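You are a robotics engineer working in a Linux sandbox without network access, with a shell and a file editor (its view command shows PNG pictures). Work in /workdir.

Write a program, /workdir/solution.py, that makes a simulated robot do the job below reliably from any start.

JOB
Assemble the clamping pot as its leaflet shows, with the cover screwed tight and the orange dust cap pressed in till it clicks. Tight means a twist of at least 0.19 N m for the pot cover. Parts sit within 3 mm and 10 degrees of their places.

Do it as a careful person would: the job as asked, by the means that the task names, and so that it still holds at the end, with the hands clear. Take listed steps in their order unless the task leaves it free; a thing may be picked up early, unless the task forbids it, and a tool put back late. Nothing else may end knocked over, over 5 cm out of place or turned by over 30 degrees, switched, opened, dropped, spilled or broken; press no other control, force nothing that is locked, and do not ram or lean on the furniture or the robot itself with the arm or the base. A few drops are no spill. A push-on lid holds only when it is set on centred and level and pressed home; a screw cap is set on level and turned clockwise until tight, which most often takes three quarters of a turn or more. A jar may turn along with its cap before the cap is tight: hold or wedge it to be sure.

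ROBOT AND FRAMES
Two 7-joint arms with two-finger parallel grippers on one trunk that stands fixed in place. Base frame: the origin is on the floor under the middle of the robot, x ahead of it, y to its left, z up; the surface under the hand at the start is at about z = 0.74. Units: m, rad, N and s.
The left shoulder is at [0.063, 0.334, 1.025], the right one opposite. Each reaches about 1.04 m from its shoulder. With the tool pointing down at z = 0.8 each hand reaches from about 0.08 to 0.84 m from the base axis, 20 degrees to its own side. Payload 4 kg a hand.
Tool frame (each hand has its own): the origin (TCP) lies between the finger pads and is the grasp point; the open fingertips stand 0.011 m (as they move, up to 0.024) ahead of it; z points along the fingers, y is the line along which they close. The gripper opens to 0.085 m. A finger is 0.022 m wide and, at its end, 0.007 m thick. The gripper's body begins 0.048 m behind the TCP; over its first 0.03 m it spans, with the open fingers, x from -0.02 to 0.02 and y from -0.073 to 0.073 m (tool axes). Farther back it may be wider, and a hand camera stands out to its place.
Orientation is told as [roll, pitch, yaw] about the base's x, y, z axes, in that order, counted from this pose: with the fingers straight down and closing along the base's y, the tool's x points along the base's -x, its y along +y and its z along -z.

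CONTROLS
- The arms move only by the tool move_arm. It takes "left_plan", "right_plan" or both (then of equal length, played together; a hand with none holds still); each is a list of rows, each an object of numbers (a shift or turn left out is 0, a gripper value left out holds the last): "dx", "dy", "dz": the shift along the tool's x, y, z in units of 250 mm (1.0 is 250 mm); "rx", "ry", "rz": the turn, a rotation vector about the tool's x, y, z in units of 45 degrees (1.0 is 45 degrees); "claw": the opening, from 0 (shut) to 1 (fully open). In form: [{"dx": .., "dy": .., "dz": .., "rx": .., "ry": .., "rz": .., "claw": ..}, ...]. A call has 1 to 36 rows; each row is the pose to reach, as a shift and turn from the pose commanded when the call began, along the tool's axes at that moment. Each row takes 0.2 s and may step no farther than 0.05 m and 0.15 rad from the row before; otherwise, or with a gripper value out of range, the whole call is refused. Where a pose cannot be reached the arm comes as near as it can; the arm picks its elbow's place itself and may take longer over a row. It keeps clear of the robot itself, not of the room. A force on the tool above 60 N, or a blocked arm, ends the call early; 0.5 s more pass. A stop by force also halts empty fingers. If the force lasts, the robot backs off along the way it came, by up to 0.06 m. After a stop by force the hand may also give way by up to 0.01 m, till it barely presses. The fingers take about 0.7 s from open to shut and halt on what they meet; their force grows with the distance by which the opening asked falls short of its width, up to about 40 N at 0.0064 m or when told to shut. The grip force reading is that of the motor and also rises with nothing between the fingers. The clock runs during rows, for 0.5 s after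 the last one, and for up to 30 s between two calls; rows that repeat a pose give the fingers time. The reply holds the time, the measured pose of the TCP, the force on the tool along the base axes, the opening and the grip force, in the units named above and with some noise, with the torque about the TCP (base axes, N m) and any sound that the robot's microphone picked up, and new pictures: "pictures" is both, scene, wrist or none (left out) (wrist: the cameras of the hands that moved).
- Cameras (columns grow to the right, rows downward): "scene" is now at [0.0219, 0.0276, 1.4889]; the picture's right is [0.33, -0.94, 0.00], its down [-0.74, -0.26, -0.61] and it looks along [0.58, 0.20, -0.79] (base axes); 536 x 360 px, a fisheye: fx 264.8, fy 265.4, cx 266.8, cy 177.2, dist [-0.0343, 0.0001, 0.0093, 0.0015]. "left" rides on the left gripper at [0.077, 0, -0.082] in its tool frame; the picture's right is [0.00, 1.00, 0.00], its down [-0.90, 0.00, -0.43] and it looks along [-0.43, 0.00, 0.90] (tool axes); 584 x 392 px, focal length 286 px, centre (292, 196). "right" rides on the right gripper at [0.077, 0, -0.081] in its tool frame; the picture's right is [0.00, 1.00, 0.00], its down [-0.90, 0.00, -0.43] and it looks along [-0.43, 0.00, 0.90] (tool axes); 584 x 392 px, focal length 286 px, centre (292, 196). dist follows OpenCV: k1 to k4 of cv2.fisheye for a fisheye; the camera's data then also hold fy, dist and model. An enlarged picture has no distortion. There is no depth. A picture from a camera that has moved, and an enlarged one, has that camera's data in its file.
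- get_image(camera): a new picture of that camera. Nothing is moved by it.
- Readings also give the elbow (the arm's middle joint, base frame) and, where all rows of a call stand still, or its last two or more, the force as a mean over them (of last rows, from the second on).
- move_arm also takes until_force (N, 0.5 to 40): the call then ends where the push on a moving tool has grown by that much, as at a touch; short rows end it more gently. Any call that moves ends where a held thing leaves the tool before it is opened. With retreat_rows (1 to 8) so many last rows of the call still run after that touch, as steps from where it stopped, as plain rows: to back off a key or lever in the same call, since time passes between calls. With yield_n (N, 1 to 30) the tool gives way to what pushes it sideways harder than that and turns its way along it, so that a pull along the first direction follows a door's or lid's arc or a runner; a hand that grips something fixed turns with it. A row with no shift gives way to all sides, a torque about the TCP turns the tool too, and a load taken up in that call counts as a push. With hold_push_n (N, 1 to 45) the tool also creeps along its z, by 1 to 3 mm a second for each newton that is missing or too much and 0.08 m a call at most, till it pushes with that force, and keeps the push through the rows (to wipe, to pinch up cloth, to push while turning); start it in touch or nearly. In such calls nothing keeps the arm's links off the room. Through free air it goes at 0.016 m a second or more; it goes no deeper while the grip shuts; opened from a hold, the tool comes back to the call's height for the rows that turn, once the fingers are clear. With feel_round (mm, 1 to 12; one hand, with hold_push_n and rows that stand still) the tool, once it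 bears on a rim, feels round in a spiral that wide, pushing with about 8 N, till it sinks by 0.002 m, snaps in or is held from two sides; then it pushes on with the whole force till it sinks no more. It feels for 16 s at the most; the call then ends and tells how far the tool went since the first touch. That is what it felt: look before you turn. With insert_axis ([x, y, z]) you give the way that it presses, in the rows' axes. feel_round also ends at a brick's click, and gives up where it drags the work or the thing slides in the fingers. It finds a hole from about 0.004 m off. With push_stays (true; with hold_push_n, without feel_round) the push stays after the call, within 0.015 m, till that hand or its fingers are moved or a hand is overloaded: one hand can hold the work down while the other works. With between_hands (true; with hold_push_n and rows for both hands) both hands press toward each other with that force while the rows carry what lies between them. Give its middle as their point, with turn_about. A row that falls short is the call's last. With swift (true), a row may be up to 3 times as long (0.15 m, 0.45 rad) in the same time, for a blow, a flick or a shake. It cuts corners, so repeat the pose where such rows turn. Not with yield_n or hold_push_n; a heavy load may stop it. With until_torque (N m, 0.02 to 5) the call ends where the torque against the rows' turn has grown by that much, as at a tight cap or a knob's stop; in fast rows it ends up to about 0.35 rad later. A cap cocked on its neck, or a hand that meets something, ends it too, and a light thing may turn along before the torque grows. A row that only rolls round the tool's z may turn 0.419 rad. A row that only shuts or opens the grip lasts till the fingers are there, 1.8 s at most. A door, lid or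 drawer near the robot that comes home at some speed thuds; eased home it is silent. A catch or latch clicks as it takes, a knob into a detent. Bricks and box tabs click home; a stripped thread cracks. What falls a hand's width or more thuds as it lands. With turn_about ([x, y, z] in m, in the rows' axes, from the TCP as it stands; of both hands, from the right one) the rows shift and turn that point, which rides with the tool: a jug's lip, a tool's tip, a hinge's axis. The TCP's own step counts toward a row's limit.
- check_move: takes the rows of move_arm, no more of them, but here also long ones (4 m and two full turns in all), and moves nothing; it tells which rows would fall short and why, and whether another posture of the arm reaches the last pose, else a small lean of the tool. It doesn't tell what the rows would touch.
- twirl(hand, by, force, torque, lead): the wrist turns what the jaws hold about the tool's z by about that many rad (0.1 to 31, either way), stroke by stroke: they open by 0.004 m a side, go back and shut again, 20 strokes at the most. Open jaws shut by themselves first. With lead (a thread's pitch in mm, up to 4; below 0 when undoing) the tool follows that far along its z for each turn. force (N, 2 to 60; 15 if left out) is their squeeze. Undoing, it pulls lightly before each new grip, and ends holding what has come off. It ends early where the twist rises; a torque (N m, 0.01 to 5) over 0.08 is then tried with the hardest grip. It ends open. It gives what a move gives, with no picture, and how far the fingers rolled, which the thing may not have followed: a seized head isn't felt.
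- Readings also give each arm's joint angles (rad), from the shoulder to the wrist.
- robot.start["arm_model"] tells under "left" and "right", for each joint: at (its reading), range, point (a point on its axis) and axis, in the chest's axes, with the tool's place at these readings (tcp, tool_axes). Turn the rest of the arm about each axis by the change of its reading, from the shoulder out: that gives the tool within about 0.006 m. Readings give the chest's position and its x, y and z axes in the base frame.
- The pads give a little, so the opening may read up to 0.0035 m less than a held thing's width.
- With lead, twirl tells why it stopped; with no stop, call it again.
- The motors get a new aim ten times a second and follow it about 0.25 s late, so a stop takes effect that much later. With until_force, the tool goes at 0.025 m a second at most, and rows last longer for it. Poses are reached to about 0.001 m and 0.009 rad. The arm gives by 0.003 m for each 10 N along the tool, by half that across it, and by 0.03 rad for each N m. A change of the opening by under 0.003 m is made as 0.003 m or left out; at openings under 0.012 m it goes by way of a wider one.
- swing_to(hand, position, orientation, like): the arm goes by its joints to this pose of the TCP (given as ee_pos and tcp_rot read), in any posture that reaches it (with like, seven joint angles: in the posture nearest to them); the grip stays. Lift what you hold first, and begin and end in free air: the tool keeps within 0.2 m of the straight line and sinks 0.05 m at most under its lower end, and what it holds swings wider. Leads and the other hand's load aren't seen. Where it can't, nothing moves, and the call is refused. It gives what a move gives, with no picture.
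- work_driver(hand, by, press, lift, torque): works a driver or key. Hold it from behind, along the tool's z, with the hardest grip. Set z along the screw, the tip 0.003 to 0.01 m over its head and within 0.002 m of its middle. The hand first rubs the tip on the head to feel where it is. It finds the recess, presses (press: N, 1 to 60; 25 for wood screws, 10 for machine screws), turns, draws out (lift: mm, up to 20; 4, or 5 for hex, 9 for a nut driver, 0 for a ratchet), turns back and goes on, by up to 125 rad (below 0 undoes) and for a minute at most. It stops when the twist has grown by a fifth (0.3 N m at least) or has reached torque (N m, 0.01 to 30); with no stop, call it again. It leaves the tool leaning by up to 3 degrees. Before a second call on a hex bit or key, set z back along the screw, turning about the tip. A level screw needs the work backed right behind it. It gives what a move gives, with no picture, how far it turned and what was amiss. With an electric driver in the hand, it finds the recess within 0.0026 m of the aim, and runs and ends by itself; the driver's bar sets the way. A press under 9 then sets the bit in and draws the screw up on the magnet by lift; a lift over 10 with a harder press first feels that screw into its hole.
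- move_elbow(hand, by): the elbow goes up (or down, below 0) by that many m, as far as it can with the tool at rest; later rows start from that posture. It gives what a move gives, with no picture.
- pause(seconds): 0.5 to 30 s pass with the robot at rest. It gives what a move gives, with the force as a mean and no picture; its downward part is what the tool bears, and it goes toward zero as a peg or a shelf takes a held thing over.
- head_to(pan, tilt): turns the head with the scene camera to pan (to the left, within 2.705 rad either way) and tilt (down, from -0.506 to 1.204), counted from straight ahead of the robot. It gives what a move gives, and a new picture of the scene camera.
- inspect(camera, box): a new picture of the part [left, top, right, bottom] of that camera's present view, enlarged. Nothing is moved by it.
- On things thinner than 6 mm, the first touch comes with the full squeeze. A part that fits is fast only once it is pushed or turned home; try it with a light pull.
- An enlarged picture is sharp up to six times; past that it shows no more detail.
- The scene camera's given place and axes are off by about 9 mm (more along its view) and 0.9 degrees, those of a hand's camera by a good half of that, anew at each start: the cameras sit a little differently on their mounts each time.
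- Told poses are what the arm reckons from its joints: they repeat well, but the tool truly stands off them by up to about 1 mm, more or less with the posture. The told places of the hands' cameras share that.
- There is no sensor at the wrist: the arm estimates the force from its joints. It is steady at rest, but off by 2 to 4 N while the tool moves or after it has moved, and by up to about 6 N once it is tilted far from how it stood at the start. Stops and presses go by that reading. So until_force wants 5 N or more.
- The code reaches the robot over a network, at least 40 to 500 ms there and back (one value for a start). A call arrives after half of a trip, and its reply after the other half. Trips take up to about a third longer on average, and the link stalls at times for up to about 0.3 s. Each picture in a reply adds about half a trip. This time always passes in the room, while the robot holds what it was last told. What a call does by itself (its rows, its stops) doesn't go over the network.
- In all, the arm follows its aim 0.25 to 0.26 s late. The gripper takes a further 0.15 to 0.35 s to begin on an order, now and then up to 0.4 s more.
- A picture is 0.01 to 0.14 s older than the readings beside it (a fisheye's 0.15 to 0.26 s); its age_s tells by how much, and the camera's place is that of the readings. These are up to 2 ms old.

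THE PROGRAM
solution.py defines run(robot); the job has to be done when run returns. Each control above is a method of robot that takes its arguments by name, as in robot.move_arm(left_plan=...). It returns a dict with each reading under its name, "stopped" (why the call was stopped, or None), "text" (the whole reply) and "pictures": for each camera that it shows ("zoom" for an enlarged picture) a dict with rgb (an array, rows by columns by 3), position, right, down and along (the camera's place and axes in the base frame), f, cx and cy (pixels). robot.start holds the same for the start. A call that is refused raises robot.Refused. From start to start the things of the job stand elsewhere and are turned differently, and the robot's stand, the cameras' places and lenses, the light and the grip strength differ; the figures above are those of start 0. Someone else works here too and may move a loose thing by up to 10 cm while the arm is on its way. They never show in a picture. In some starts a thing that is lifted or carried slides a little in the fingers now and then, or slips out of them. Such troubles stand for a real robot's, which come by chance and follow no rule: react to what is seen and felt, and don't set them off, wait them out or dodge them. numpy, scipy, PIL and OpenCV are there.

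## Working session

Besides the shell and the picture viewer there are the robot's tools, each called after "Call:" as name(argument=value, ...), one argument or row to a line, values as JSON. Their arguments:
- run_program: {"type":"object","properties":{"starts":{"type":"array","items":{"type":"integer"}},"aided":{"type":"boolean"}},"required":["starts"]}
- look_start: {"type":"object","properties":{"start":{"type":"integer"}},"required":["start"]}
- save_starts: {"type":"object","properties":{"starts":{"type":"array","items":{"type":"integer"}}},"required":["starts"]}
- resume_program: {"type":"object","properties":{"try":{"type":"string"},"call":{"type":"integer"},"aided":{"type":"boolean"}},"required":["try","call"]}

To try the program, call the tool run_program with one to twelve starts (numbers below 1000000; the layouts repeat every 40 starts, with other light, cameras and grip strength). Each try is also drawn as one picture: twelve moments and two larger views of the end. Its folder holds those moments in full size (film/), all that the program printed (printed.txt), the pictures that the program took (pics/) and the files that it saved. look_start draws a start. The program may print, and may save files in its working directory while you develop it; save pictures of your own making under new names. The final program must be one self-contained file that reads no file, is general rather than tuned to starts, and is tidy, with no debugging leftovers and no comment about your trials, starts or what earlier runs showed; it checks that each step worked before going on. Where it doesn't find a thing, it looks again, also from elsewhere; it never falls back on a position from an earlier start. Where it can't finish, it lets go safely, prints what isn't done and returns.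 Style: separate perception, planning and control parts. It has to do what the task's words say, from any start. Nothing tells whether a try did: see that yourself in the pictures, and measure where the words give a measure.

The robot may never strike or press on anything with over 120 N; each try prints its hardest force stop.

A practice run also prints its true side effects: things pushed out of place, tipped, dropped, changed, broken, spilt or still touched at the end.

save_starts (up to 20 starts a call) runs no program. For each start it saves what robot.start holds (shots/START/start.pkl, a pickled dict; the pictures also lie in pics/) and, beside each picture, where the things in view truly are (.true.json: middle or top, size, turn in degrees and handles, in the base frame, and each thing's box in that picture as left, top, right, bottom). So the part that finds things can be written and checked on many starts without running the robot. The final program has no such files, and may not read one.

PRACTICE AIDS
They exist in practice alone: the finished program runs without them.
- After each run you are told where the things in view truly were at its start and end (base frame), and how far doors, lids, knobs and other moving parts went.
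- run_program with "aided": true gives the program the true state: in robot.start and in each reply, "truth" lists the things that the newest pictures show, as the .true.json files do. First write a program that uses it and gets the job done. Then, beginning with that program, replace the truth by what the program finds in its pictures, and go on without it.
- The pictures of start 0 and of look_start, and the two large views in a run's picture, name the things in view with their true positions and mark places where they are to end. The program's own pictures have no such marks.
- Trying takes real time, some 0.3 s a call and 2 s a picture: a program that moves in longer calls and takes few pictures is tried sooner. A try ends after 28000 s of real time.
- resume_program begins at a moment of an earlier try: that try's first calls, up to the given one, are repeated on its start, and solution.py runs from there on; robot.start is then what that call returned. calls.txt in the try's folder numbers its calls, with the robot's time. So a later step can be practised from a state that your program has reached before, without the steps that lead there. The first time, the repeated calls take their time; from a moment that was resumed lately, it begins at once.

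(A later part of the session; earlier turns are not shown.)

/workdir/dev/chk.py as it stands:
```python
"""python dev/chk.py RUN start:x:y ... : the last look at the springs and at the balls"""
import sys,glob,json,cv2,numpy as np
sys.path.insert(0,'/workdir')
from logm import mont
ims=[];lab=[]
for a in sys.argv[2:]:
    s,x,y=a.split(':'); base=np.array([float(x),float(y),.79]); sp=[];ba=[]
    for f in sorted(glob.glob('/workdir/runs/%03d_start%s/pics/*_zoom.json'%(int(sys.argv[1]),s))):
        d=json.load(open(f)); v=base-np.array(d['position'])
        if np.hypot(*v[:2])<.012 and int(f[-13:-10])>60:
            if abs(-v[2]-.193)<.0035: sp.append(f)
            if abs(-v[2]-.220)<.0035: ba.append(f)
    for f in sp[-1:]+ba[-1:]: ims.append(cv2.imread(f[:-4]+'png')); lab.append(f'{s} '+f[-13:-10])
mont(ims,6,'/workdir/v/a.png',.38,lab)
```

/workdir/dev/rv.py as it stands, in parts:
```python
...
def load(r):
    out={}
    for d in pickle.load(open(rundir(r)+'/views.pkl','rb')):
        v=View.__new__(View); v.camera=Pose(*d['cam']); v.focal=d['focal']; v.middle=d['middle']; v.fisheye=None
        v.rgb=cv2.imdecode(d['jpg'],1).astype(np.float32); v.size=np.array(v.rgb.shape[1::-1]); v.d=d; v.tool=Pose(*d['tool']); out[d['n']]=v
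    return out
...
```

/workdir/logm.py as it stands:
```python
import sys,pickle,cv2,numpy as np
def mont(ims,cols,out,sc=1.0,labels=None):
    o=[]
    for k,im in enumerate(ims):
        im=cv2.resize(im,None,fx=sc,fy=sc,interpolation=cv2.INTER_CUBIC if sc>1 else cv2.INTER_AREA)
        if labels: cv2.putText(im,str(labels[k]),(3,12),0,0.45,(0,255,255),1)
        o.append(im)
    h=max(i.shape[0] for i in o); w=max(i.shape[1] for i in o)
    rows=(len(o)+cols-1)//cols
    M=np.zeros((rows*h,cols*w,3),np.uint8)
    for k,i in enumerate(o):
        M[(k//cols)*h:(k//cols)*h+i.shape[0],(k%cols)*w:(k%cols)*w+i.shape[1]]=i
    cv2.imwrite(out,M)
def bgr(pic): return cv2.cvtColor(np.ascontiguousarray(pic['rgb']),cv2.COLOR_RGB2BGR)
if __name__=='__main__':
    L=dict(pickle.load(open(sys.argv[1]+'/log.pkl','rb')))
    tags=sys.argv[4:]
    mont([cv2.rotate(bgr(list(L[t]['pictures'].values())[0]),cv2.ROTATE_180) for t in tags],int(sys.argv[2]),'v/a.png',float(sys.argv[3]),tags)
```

Call:
run_program(
  starts=[366,367,368,370,371,373,374,375,376,377,378,379],
)

```text
start 366: the program ran to its end; ended at 688 s after 318 calls; force stops 0; side effects: none; picture: runs/085_start366/film.png
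truly, at the start (base frame, m): die spring middle [0.62, 0.104, 0.759], turned 151.0 degrees; die spring middle [0.669, 0.298, 0.759], turned -115.0 degrees; die spring middle [0.68, 0.117, 0.759], turned 126.0 degrees; die spring middle [0.611, 0.235, 0.759], turned -104.0 degrees; pot piston middle [0.513, 0.18, 0.756], turned -32.0 degrees; ball cage middle [0.659, 0.374, 0.751], turned 75.0 degrees; steel ball middle [0.782, 0.319, 0.746], turned 87.0 degrees; steel ball middle [0.564, 0.106, 0.754], turned -145.0 degrees; steel ball middle [0.503, 0.252, 0.754], turned -54.0 degrees; pot cover middle [0.455, -0.107, 0.781], turned 59.0 degrees; sliding jaw middle [0.71, 0.528, 0.751], turned 92.0 degrees; fixed jaw middle [0.71, 0.592, 0.751], turned 92.0 degrees; pot kit board middle [0.62, 0.02, 0.75], turned -90.0 degrees; clamping knob middle [0.797, 0.508, 0.758], turned -90.0 degrees; clamping pot base middle [0.65, 0.02, 0.772], turned -90.0 degrees; aluminium billet middle [0.801, 0.59, 0.757], turned 2.0 degrees
truly, at the end (base frame, m): die spring middle [0.666, 0.034, 0.772], turned -150.0 degrees; die spring middle [0.666, 0.005, 0.772], turned -165.0 degrees; die spring middle [0.636, 0.035, 0.772], turned 106.0 degrees; die spring middle [0.635, 0.006, 0.772], turned -46.0 degrees; pot piston middle [0.651, 0.02, 0.791], turned -32.0 degrees; ball cage middle [0.651, 0.02, 0.799], turned 29.0 degrees; steel ball middle [0.671, 0.02, 0.804], turned 80.0 degrees; steel ball middle [0.641, 0.038, 0.804], turned -145.0 degrees; steel ball middle [0.641, 0.003, 0.804], turned -61.0 degrees; pot cover middle [0.65, 0.02, 0.795], turned 70.0 degrees; dust cap middle [0.65, 0.02, 0.834], turned 18.0 degrees
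Done: find the base on its board.
Done: put the four springs into the base.
Done: put the piston on the post.
Done: put the cage on the piston.
Done: put the three balls into the cage.
Done: screw the cover tight.
Done: press the dust cap in.

start 367: the program ran to its end; ended at 750 s after 336 calls; force stops 0; side effects: none; picture: runs/085_start367/film.png
truly, at the start (base frame, m): die spring middle [0.736, 0.136, 0.759], turned 29.0 degrees; die spring middle [0.828, 0.118, 0.751], turned -136.0 degrees; die spring middle [0.65, 0.119, 0.759], turned 170.0 degrees; die spring middle [0.553, -0.057, 0.759], turned 27.0 degrees; pot piston middle [0.559, 0.083, 0.756], turned 47.0 degrees; ball cage middle [0.61, -0.035, 0.753], turned -70.0 degrees; steel ball middle [0.606, -0.055, 0.758], turned 112.0 degrees; steel ball middle [0.707, -0.086, 0.754], turned -23.0 degrees; steel ball middle [0.826, 0.052, 0.746], turned -102.0 degrees; pot cover middle [0.785, -0.415, 0.783], turned 33.0 degrees; dust cap middle [0.694, -0.363, 0.759], turned 134.0 degrees; pot kit board middle [0.67, -0.18, 0.75], turned -90.0 degrees; clamping pot base middle [0.7, -0.18, 0.772], turned -90.0 degrees; sliding jaw middle [0.76, 0.328, 0.751], turned 92.0 degrees; fixed jaw middle [0.76, 0.392, 0.751], turned 92.0 degrees
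truly, at the end (base frame, m): die spring middle [0.686, -0.195, 0.772], turned 51.0 degrees; die spring middle [0.715, -0.195, 0.772], turned -156.0 degrees; die spring middle [0.686, -0.165, 0.772], turned 91.0 degrees; die spring middle [0.716, -0.165, 0.772], turned 36.0 degrees; pot piston middle [0.7, -0.18, 0.791], turned 47.0 degrees; ball cage middle [0.7, -0.18, 0.799], turned -90.0 degrees; steel ball middle [0.691, -0.198, 0.804], turned 72.0 degrees; steel ball middle [0.691, -0.163, 0.804], turned -26.0 degrees; steel ball middle [0.721, -0.18, 0.804], turned -142.0 degrees; pot cover middle [0.7, -0.18, 0.795], turned 43.0 degrees; dust cap middle [0.7, -0.18, 0.835], turned 134.0 degrees
Done: find the base on its board.
Done: put the four springs into the base.
Done: put the piston on the post.
Done: put the cage on the piston.
Done: put the three balls into the cage.
Done: screw the cover tight.
Done: press the dust cap in.

start 368: the program ran to its end; ended at 637 s after 324 calls; force stops 0; side effects: none; picture: runs/085_start368/film.png
truly, at the start (base frame, m): die spring middle [0.492, 0.249, 0.759], turned -71.0 degrees; die spring middle [0.479, 0.21, 0.759], turned -180.0 degrees; die spring middle [0.687, 0.224, 0.759], turned -37.0 degrees; die spring middle [0.611, 0.036, 0.759], turned 9.0 degrees; pot piston middle [0.588, 0.255, 0.756], turned -19.0 degrees; ball cage middle [0.723, 0.086, 0.752], turned 91.0 degrees; steel ball middle [0.707, 0.144, 0.754], turned 133.0 degrees; steel ball middle [0.461, 0.158, 0.754], turned 122.0 degrees; steel ball middle [0.475, 0.119, 0.754], turned 31.0 degrees; pot cover middle [0.461, -0.308, 0.783], turned -109.0 degrees; dust cap middle [0.682, -0.275, 0.759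], turned 60.0 degrees; sliding jaw middle [0.66, 0.428, 0.751], turned 92.0 degrees; fixed jaw middle [0.66, 0.492, 0.751], turned 92.0 degrees; clamping knob middle [0.747, 0.408, 0.758], turned -90.0 degrees; aluminium billet middle [0.751, 0.49, 0.757], turned 2.0 degrees; clamping pot base middle [0.6, -0.08, 0.772], turned -90.0 degrees
truly, at the end (base frame, m): die spring middle [0.615, -0.096, 0.772], turned -101.0 degrees; die spring middle [0.585, -0.065, 0.772], turned 158.0 degrees; die spring middle [0.615, -0.065, 0.772], turned 57.0 degrees; pot piston middle [0.6, -0.08, 0.791], turned -18.0 degrees; ball cage middle [0.6, -0.08, 0.799], turned 30.0 degrees; steel ball middle [0.59, -0.097, 0.804], turned 128.0 degrees; steel ball middle [0.62, -0.08, 0.804], turned 122.0 degrees; steel ball middle [0.59, -0.063, 0.804], turned 30.0 degrees; pot cover middle [0.6, -0.08, 0.795], turned -110.0 degrees; dust cap middle [0.6, -0.08, 0.834], turned 60.0 degrees; fixed jaw middle [0.66, 0.492, 0.751], turned 92.0 degrees; sliding jaw middle [0.66, 0.428, 0.751], turned 92.0 degrees
Done: find the base on its board.
Done: put the four springs into the base.
Done: put the piston on the post.
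Done: put the cage on the piston.
Done: put the three balls into the cage.
Done: screw the cover tight.
Done: press the dust cap in.

start 370: the program ran to its end; ended at 795 s after 384 calls; force stops 0; side effects: none; picture: runs/085_start370/film.png
truly, at the start (base frame, m): die spring middle [0.552, 0.094, 0.759], turned 92.0 degrees; die spring middle [0.649, 0.007, 0.759], turned 92.0 degrees; die spring middle [0.554, -0.003, 0.759], turned 28.0 degrees; die spring middle [0.551, 0.236, 0.759], turned 102.0 degrees; pot piston middle [0.759, 0.131, 0.756], turned 45.0 degrees; ball cage middle [0.552, 0.168, 0.753], turned -32.0 degrees; steel ball middle [0.707, 0.034, 0.754], turned 166.0 degrees; steel ball middle [0.615, 0.021, 0.754], turned -155.0 degrees; steel ball middle [0.617, 0.146, 0.754], turned -174.0 degrees; pot cover middle [0.565, -0.343, 0.783], turned -114.0 degrees; dust cap middle [0.653, -0.358, 0.759], turned -12.0 degrees; pot kit board middle [0.62, -0.08, 0.75], turned -90.0 degrees; clamping pot base middle [0.65, -0.08, 0.772], turned -90.0 degrees; sliding jaw middle [0.71, 0.428, 0.751], turned 92.0 degrees; fixed jaw middle [0.71, 0.492, 0.751], turned 92.0 degrees; clamping knob middle [0.797, 0.408, 0.758], turned -90.0 degrees
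truly, at the end (base frame, m): die spring middle [0.636, -0.095, 0.772], turned 100.0 degrees; die spring middle [0.665, -0.064, 0.772], turned 102.0 degrees; die spring middle [0.636, -0.065, 0.772], turned -41.0 degrees; die spring middle [0.665, -0.095, 0.772], turned -178.0 degrees; pot piston middle [0.65, -0.08, 0.791], turned 34.0 degrees; ball cage middle [0.649, -0.079, 0.799], turned -91.0 degrees; steel ball middle [0.64, -0.062, 0.804], turned -155.0 degrees; steel ball middle [0.67, -0.08, 0.804], turned -178.0 degrees; pot cover middle [0.65, -0.08, 0.795], turned -112.0 degrees; dust cap middle [0.65, -0.08, 0.835], turned -12.0 degrees
Done: find the base on its board.
Done: put the four springs into the base.
Done: put the piston on the post.
Setback: the cage doesn't look as it did from above
Setback: the cage is no longer where it was
Done: put the cage on the piston.
Done: put the three balls into the cage.
Done: screw the cover tight.
Done: press the dust cap in.

start 371: the program ran to its end; ended at 660 s after 324 calls; force stops 0; side effects: none; picture: runs/085_start371/film.png
truly, at the start (base frame, m): die spring middle [0.458, 0.099, 0.759], turned 14.0 degrees; die spring middle [0.523, 0.286, 0.759], turned 102.0 degrees; die spring middle [0.474, 0.246, 0.759], turned 55.0 degrees; die spring middle [0.523, 0.26, 0.759], turned -164.0 degrees; pot piston middle [0.496, 0.183, 0.756], turned 107.0 degrees; ball cage middle [0.664, 0.137, 0.753], turned -20.0 degrees; steel ball middle [0.593, 0.328, 0.754], turned 48.0 degrees; steel ball middle [0.541, 0.339, 0.754], turned -117.0 degrees; steel ball middle [0.69, 0.212, 0.746], turned 132.0 degrees; pot cover middle [0.558, -0.106, 0.783], turned -141.0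 degrees; dust cap middle [0.452, -0.21, 0.759], turned 56.0 degrees; sliding jaw middle [0.61, 0.528, 0.751], turned 92.0 degrees; clamping knob middle [0.697, 0.508, 0.758], turned -90.0 degrees; fixed jaw middle [0.61, 0.592, 0.751], turned 92.0 degrees; aluminium billet middle [0.701, 0.59, 0.757], turned 2.0 degrees; clamping pot base middle [0.55, 0.02, 0.772], turned -90.0 degrees
truly, at the end (base frame, m): die spring middle [0.535, 0.005, 0.772], turned 151.0 degrees; die spring middle [0.565, 0.004, 0.772], turned -9.0 degrees; die spring middle [0.536, 0.035, 0.772], turned -145.0 degrees; pot piston middle [0.55, 0.02, 0.791], turned 106.0 degrees; ball cage middle [0.55, 0.019, 0.799], turned 29.0 degrees; steel ball middle [0.54, 0.003, 0.804], turned 90.0 degrees; steel ball middle [0.57, 0.02, 0.804], turned -128.0 degrees; steel ball middle [0.541, 0.038, 0.804], turned 131.0 degrees; pot cover middle [0.55, 0.02, 0.795], turned -139.0 degrees; dust cap middle [0.55, 0.02, 0.834], turned 54.0 degrees; fixed jaw middle [0.61, 0.592, 0.751], turned 92.0 degrees; sliding jaw middle [0.61, 0.528, 0.751], turned 92.0 degrees
Done: find the base on its board.
Setback: the spring doesn't look as it did from above
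Done: put the four springs into the base.
Done: put the piston on the post.
Done: put the cage on the piston.
Done: put the three balls into the cage.
Done: screw the cover tight.
Done: press the dust cap in.

start 373: the program ran to its end; ended at 771 s after 378 calls; force stops 0; side effects: none; picture: runs/085_start373/film.png
truly, at the start (base frame, m): die spring middle [0.731, 0.298, 0.751], turned 127.0 degrees; die spring middle [0.737, 0.168, 0.751], turned -56.0 degrees; die spring middle [0.515, 0.282, 0.759], turned 170.0 degrees; die spring middle [0.738, 0.053, 0.746], turned -90.0 degrees; pot piston middle [0.65, 0.336, 0.752], turned -41.0 degrees; ball cage middle [0.474, 0.056, 0.753], turned 126.0 degrees; steel ball middle [0.713, 0.212, 0.754], turned -92.0 degrees; steel ball middle [0.461, 0.213, 0.754], turned 76.0 degrees; steel ball middle [0.534, 0.178, 0.754], turned -164.0 degrees; pot cover middle [0.59, -0.297, 0.783], turned -104.0 degrees; dust cap middle [0.57, -0.183, 0.759], turned 113.0 degrees; clamping pot base middle [0.6, -0.03, 0.772], turned -90.0 degrees; pot kit board middle [0.57, -0.03, 0.75], turned -90.0 degrees; sliding jaw middle [0.66, 0.478, 0.751], turned 92.0 degrees; clamping knob middle [0.747, 0.458, 0.758], turned -90.0 degrees; fixed jaw middle [0.66, 0.542, 0.751], turned 92.0 degrees
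truly, at the end (base frame, m): die spring middle [0.585, -0.045, 0.772], turned 177.0 degrees; die spring middle [0.585, -0.015, 0.772], turned 140.0 degrees; die spring middle [0.615, -0.046, 0.772], turned -85.0 degrees; pot piston middle [0.6, -0.03, 0.791], turned -55.0 degrees; ball cage middle [0.601, -0.031, 0.799], turned 151.0 degrees; steel ball middle [0.591, -0.014, 0.804], turned -100.0 degrees; steel ball middle [0.591, -0.049, 0.804], turned 75.0 degrees; steel ball middle [0.62, -0.031, 0.804], turned -164.0 degrees; pot cover middle [0.6, -0.03, 0.795], turned -95.0 degrees; dust cap middle [0.6, -0.03, 0.834], turned 113.0 degrees; fixed jaw middle [0.66, 0.542, 0.751], turned 92.0 degrees; sliding jaw middle [0.66, 0.478, 0.751], turned 92.0 degrees
Done: find the base on its board.
Done: put the four springs into the base.
Setback: the fingers closed to 0 mm on the piston
Done: put the piston on the post.
Done: put the cage on the piston.
Done: put the three balls into the cage.
Done: screw the cover tight.
Done: press the dust cap in.

start 374: the program ran to its end; ended at 702 s after 333 calls; force stops 0; side effects: none; picture: runs/085_start374/film.png
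truly, at the start (base frame, m): die spring middle [0.695, 0.08, 0.759], turned -104.0 degrees; die spring middle [0.636, 0.065, 0.759], turned 8.0 degrees; die spring middle [0.606, 0.093, 0.759], turned 27.0 degrees; die spring middle [0.69, 0.287, 0.759], turned 73.0 degrees; pot piston middle [0.49, 0.173, 0.756], turned 72.0 degrees; ball cage middle [0.52, 0.082, 0.753], turned -116.0 degrees; steel ball middle [0.736, 0.19, 0.746], turned -175.0 degrees; steel ball middle [0.654, 0.232, 0.766], turned 64.0 degrees; steel ball middle [0.576, 0.336, 0.746], turned 125.0 degrees; pot cover middle [0.425, -0.187, 0.783], turned -158.0 degrees; dust cap middle [0.542, -0.151, 0.761], turned 62.0 degrees; clamping pot base middle [0.6, -0.03, 0.772], turned -90.0 degrees; pot kit board middle [0.57, -0.03, 0.75], turned -90.0 degrees
truly, at the end (base frame, m): die spring middle [0.585, -0.045, 0.772], turned -34.0 degrees; die spring middle [0.616, -0.015, 0.772], turned 80.0 degrees; die spring middle [0.585, -0.015, 0.772], turned 7.0 degrees; die spring middle [0.616, -0.045, 0.772], turned 23.0 degrees; pot piston middle [0.6, -0.03, 0.791], turned 70.0 degrees; ball cage middle [0.6, -0.03, 0.799], turned -90.0 degrees; steel ball middle [0.621, -0.031, 0.804], turned -178.0 degrees; steel ball middle [0.59, -0.013, 0.804], turned 64.0 degrees; steel ball middle [0.59, -0.048, 0.804], turned 114.0 degrees; pot cover middle [0.6, -0.03, 0.795], turned -158.0 degrees; dust cap middle [0.6, -0.03, 0.835], turned 62.0 degrees; fixed jaw middle [0.66, 0.542, 0.751], turned 92.0 degrees; sliding jaw middle [0.66, 0.478, 0.751], turned 92.0 degrees
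Done: find the base on its board.
Done: put the four springs into the base.
Setback: the fingers closed to 0 mm on the piston
Setback: the piston is no longer where it was
Done: put the piston on the post.
Done: put the cage on the piston.
Done: put the three balls into the cage.
Done: screw the cover tight.
Done: press the dust cap in.

start 375: the program ran to its end; ended at 755 s after 361 calls; force stops 0; side effects: none; picture: runs/085_start375/film.png
truly, at the start (base frame, m): die spring middle [0.578, 0.335, 0.751], turned -139.0 degrees; die spring middle [0.682, 0.123, 0.746], turned 90.0 degrees; die spring middle [0.486, 0.067, 0.759], turned 68.0 degrees; die spring middle [0.694, 0.237, 0.751], turned -91.0 degrees; pot piston middle [0.667, 0.294, 0.756], turned -88.0 degrees; ball cage middle [0.471, 0.254, 0.753], turned 169.0 degrees; steel ball middle [0.511, 0.134, 0.754], turned 150.0 degrees; steel ball middle [0.543, 0.245, 0.766], turned -112.0 degrees; steel ball middle [0.646, 0.241, 0.754], turned -25.0 degrees; pot cover middle [0.561, -0.261, 0.783], turned 59.0 degrees; dust cap middle [0.401, -0.193, 0.759], turned 93.0 degrees; sliding jaw middle [0.61, 0.478, 0.751], turned 92.0 degrees; clamping knob middle [0.697, 0.458, 0.758], turned -90.0 degrees; pot kit board middle [0.52, -0.03, 0.75], turned -90.0 degrees; clamping pot base middle [0.55, -0.03, 0.772], turned -90.0 degrees; fixed jaw middle [0.61, 0.542, 0.751], turned 92.0 degrees
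truly, at the end (base frame, m): die spring middle [0.535, -0.045, 0.772], turned -88.0 degrees; die spring middle [0.566, -0.046, 0.772], turned 56.0 degrees; die spring middle [0.566, -0.015, 0.772], turned 139.0 degrees; die spring middle [0.535, -0.015, 0.772], turned -120.0 degrees; pot piston middle [0.55, -0.03, 0.791], turned -101.0 degrees; ball cage middle [0.551, -0.03, 0.799], turned 149.0 degrees; steel ball middle [0.571, -0.031, 0.804], turned 149.0 degrees; steel ball middle [0.541, -0.013, 0.804], turned -112.0 degrees; steel ball middle [0.54, -0.048, 0.804], turned -24.0 degrees; pot cover middle [0.55, -0.03, 0.795], turned 59.0 degrees; dust cap middle [0.55, -0.03, 0.835], turned 93.0 degrees; fixed jaw middle [0.61, 0.542, 0.751], turned 92.0 degrees; sliding jaw middle [0.61, 0.478, 0.751], turned 92.0 degrees
Done: find the base on its board.
Done: put the four springs into the base.
Done: put the piston on the post.
Done: put the cage on the piston.
Done: put the three balls into the cage.
Done: screw the cover tight.
Done: press the dust cap in.

start 376: the program ran to its end; ended at 1020 s after 455 calls; force stops 0; side effects: none; picture: runs/085_start376/film.png
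truly, at the start (base frame, m): die spring middle [0.483, -0.028, 0.759], turned -127.0 degrees; die spring middle [0.511, -0.042, 0.759], turned -74.0 degrees; die spring middle [0.739, 0.183, 0.746], turned 92.0 degrees; die spring middle [0.654, -0.03, 0.759], turned 57.0 degrees; pot piston middle [0.536, 0.166, 0.756], turned 115.0 degrees; ball cage middle [0.631, 0.211, 0.753], turned 155.0 degrees; steel ball middle [0.568, 0.07, 0.754], turned -167.0 degrees; steel ball middle [0.531, 0.096, 0.754], turned 8.0 degrees; steel ball middle [0.682, 0.052, 0.754], turned 142.0 degrees; pot cover middle [0.666, -0.251, 0.783], turned 112.0 degrees; dust cap middle [0.544, -0.247, 0.759], turned 42.0 degrees; clamping pot base middle [0.6, -0.13, 0.772], turned -90.0 degrees; pot kit board middle [0.57, -0.13, 0.75], turned -90.0 degrees; sliding jaw middle [0.66, 0.378, 0.751], turned 92.0 degrees; fixed jaw middle [0.66, 0.442, 0.751], turned 92.0 degrees; clamping knob middle [0.747, 0.358, 0.758], turned -90.0 degrees
truly, at the end (base frame, m): die spring middle [0.585, -0.145, 0.772], turned -90.0 degrees; die spring middle [0.585, -0.115, 0.772], turned -136.0 degrees; die spring middle [0.615, -0.144, 0.772], turned 76.0 degrees; die spring middle [0.615, -0.115, 0.772], turned 64.0 degrees; pot piston middle [0.6, -0.13, 0.791], turned 115.0 degrees; ball cage middle [0.6, -0.13, 0.799], turned 30.0 degrees; steel ball middle [0.59, -0.112, 0.804], turned -169.0 degrees; steel ball middle [0.59, -0.147, 0.804], turned 7.0 degrees; pot cover middle [0.6, -0.13, 0.795], turned 111.0 degrees; dust cap middle [0.6, -0.13, 0.834], turned 42.0 degrees; fixed jaw middle [0.66, 0.442, 0.751], turned 92.0 degrees
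Done: find the base on its board.
Setback: the fingers closed to 0 mm on the spring
Done: put the four springs into the base.
Done: put the piston on the post.
Done: put the cage on the piston.
Setback: the part slipped out of the fingers
Done: put the three balls into the cage.
Done: screw the cover tight.
Done: press the dust cap in.

start 377: the program ran to its end; ended at 795 s after 379 calls; force stops 0; side effects: none; picture: runs/085_start377/film.png
truly, at the start (base frame, m): die spring middle [0.504, 0.331, 0.746], turned 0.0 degrees; die spring middle [0.523, 0.147, 0.759], turned 88.0 degrees; die spring middle [0.539, 0.05, 0.759], turned -99.0 degrees; die spring middle [0.563, 0.296, 0.759], turned -52.0 degrees; pot piston middle [0.434, 0.208, 0.756], turned -28.0 degrees; ball cage middle [0.466, 0.105, 0.753], turned 178.0 degrees; steel ball middle [0.543, 0.325, 0.746], turned 52.0 degrees; steel ball middle [0.501, 0.173, 0.754], turned 81.0 degrees; steel ball middle [0.442, 0.288, 0.754], turned -93.0 degrees; pot cover middle [0.398, -0.148, 0.783], turned -88.0 degrees; dust cap middle [0.644, -0.205, 0.759], turned 84.0 degrees; clamping pot base middle [0.55, -0.03, 0.772], turned -90.0 degrees; pot kit board middle [0.52, -0.03, 0.75], turned -90.0 degrees; sliding jaw middle [0.61, 0.478, 0.751], turned 92.0 degrees; fixed jaw middle [0.61, 0.542, 0.751], turned 92.0 degrees; clamping knob middle [0.697, 0.458, 0.758], turned -90.0 degrees
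truly, at the end (base frame, m): die spring middle [0.565, -0.045, 0.772], turned -95.0 degrees; die spring middle [0.536, -0.015, 0.772], turned 66.0 degrees; die spring middle [0.566, -0.015, 0.772], turned -30.0 degrees; die spring middle [0.535, -0.045, 0.772], turned -4.0 degrees; pot piston middle [0.55, -0.03, 0.791], turned -30.0 degrees; ball cage middle [0.55, -0.03, 0.799], turned 150.0 degrees; steel ball middle [0.54, -0.048, 0.804], turned 82.0 degrees; steel ball middle [0.57, -0.031, 0.804], turned 84.0 degrees; steel ball middle [0.54, -0.013, 0.804], turned -99.0 degrees; pot cover middle [0.55, -0.03, 0.795], turned -90.0 degrees; dust cap middle [0.55, -0.03, 0.834], turned 85.0 degrees; fixed jaw middle [0.61, 0.542, 0.751], turned 92.0 degrees; sliding jaw middle [0.61, 0.478, 0.751], turned 92.0 degrees
Done: find the base on its board.
Setback: the spring doesn't look as it did from above
Setback: the spring is no longer where it was
Done: put the four springs into the base.
Done: put the piston on the post.
Done: put the cage on the piston.
Done: put the three balls into the cage.
Done: screw the cover tight.
Done: press the dust cap in.

start 378: the program ran to its end; ended at 1093 s after 463 calls; force stops 0; side effects: none; picture: runs/085_start378/film.png
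truly, at the start (base frame, m): die spring middle [0.595, 0.116, 0.763], turned -29.0 degrees; die spring middle [0.685, 0.137, 0.746], turned 90.0 degrees; die spring middle [0.413, 0.292, 0.759], turned 137.0 degrees; die spring middle [0.514, 0.055, 0.759], turned 126.0 degrees; pot piston middle [0.482, 0.269, 0.756], turned 70.0 degrees; ball cage middle [0.416, 0.11, 0.753], turned 108.0 degrees; steel ball middle [0.485, 0.184, 0.754], turned 127.0 degrees; steel ball middle [0.562, 0.276, 0.754], turned 21.0 degrees; steel ball middle [0.542, 0.33, 0.746], turned 27.0 degrees; pot cover middle [0.565, -0.277, 0.783], turned -11.0 degrees; dust cap middle [0.395, -0.15, 0.759], turned -54.0 degrees; pot kit board middle [0.52, -0.03, 0.75], turned -90.0 degrees; clamping pot base middle [0.55, -0.03, 0.772], turned -90.0 degrees; sliding jaw middle [0.61, 0.478, 0.751], turned 92.0 degrees; clamping knob middle [0.697, 0.458, 0.758], turned -90.0 degrees; fixed jaw middle [0.61, 0.542, 0.751], turned 92.0 degrees
truly, at the end (base frame, m): die spring middle [0.535, -0.016, 0.772], turned -50.0 degrees; die spring middle [0.565, -0.045, 0.772], turned 142.0 degrees; die spring middle [0.535, -0.045, 0.772], turned 179.0 degrees; die spring middle [0.565, -0.015, 0.772], turned -162.0 degrees; pot piston middle [0.551, -0.03, 0.791], turned 74.0 degrees; ball cage middle [0.551, -0.03, 0.799], turned 150.0 degrees; steel ball middle [0.571, -0.03, 0.804], turned 127.0 degrees; steel ball middle [0.541, -0.013, 0.804], turned 18.0 degrees; steel ball middle [0.541, -0.048, 0.804], turned 37.0 degrees; pot cover middle [0.55, -0.03, 0.795], turned -11.0 degrees; dust cap middle [0.55, -0.03, 0.834], turned -49.0 degrees; fixed jaw middle [0.61, 0.542, 0.751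], turned 92.0 degrees; sliding jaw middle [0.61, 0.478, 0.751], turned 92.0 degrees
Done: find the base on its board.
Setback: the spring doesn't look as it did from above
Setback: the spring is no longer where it was
Setback: the part slipped out of the fingers
Setback: the part slipped out of the fingers
Done: put the four springs into the base.
Done: put the piston on the post.
Done: put the cage on the piston.
Done: put the three balls into the cage.
Done: screw the cover tight.
Done: press the dust cap in.

start 379: the program ran to its end; ended at 638 s after 312 calls; force stops 0; side effects: none; picture: runs/085_start379/film.png
truly, at the start (base frame, m): die spring middle [0.496, 0.293, 0.759], turned 170.0 degrees; die spring middle [0.654, 0.123, 0.759], turned -123.0 degrees; die spring middle [0.604, 0.282, 0.759], turned 47.0 degrees; die spring middle [0.652, 0.196, 0.759], turned 121.0 degrees; pot piston middle [0.425, 0.211, 0.756], turned 136.0 degrees; ball cage middle [0.402, 0.08, 0.753], turned 125.0 degrees; steel ball middle [0.63, 0.072, 0.754], turned -98.0 degrees; steel ball middle [0.509, 0.191, 0.754], turned 2.0 degrees; steel ball middle [0.549, 0.06, 0.754], turned -147.0 degrees; pot cover middle [0.536, -0.259, 0.783], turned 96.0 degrees; dust cap middle [0.379, -0.2, 0.759], turned 100.0 degrees; clamping pot base middle [0.55, -0.03, 0.772], turned -90.0 degrees; pot kit board middle [0.52, -0.03, 0.75], turned -90.0 degrees; sliding jaw middle [0.61, 0.478, 0.751], turned 92.0 degrees; clamping knob middle [0.697, 0.458, 0.758], turned -90.0 degrees; leaflet middle [0.831, -0.18, 0.873], turned -100.0 degrees
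truly, at the end (base frame, m): die spring middle [0.565, -0.046, 0.772], turned 140.0 degrees; die spring middle [0.565, -0.015, 0.772], turned -64.0 degrees; die spring middle [0.535, -0.045, 0.772], turned 177.0 degrees; die spring middle [0.536, -0.015, 0.772], turned 90.0 degrees; pot piston middle [0.55, -0.03, 0.791], turned 134.0 degrees; ball cage middle [0.55, -0.03, 0.799], turned 150.0 degrees; steel ball middle [0.54, -0.013, 0.804], turned -98.0 degrees; steel ball middle [0.54, -0.047, 0.804], turned 2.0 degrees; steel ball middle [0.57, -0.03, 0.804], turned -147.0 degrees; pot cover middle [0.55, -0.03, 0.795], turned 95.0 degrees; dust cap middle [0.55, -0.03, 0.834], turned 100.0 degrees; fixed jaw middle [0.61, 0.542, 0.751], turned 92.0 degrees; sliding jaw middle [0.61, 0.478, 0.751], turned 92.0 degrees
Done: find the base on its board.
Done: put the four springs into the base.
Done: put the piston on the post.
Done: put the cage on the piston.
Done: put the three balls into the cage.
Done: screw the cover tight.
Done: press the dust cap in.
```

```bash
cd /workdir && python dev/chk.py 085 368:0.6:-0.08 370:0.65:-0.08 371:0.55:0.02 373:0.6:-0.03 376:0.6:-0.13
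```

```text
(no output)
```

View /workdir/v/a.png

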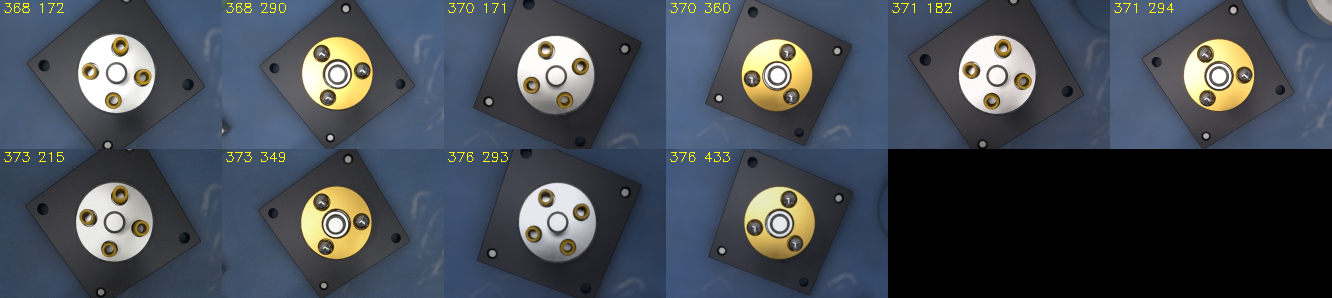

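```bash
cd /workdir && cat > /tmp/near.py <<'EOF'
import sys,glob,json,cv2,numpy as np
sys.path.insert(0,'/workdir')
from logm import mont
ims=[];lab=[]
for s,x,y,lo,hi in [(373,.65,.336,215,260),(374,.49,.173,140,215),(376,None,None,0,0)][:2]:
    p=np.array([x,y,.755]); k=0
    for f in sorted(glob.glob('/workdir/runs/085_start%d/pics/*_zoom.json'%s)):
        n=int(f[-13:-10]); d=json.load(open(f)); v=p-np.array(d['position'])
        if lo<n<hi and np.hypot(*v[:2])<.13 and v[2]>-.26 and k<4:
            ims.append(cv2.imread(f[:-4]+'png')); lab.append('%d %d cam %s'%(s,n,np.round(d['position'],3))); k+=1
mont(ims,4,'/workdir/v/a.png',.55,lab)
EOF
python /tmp/near.py
```

```text
(no output)
```

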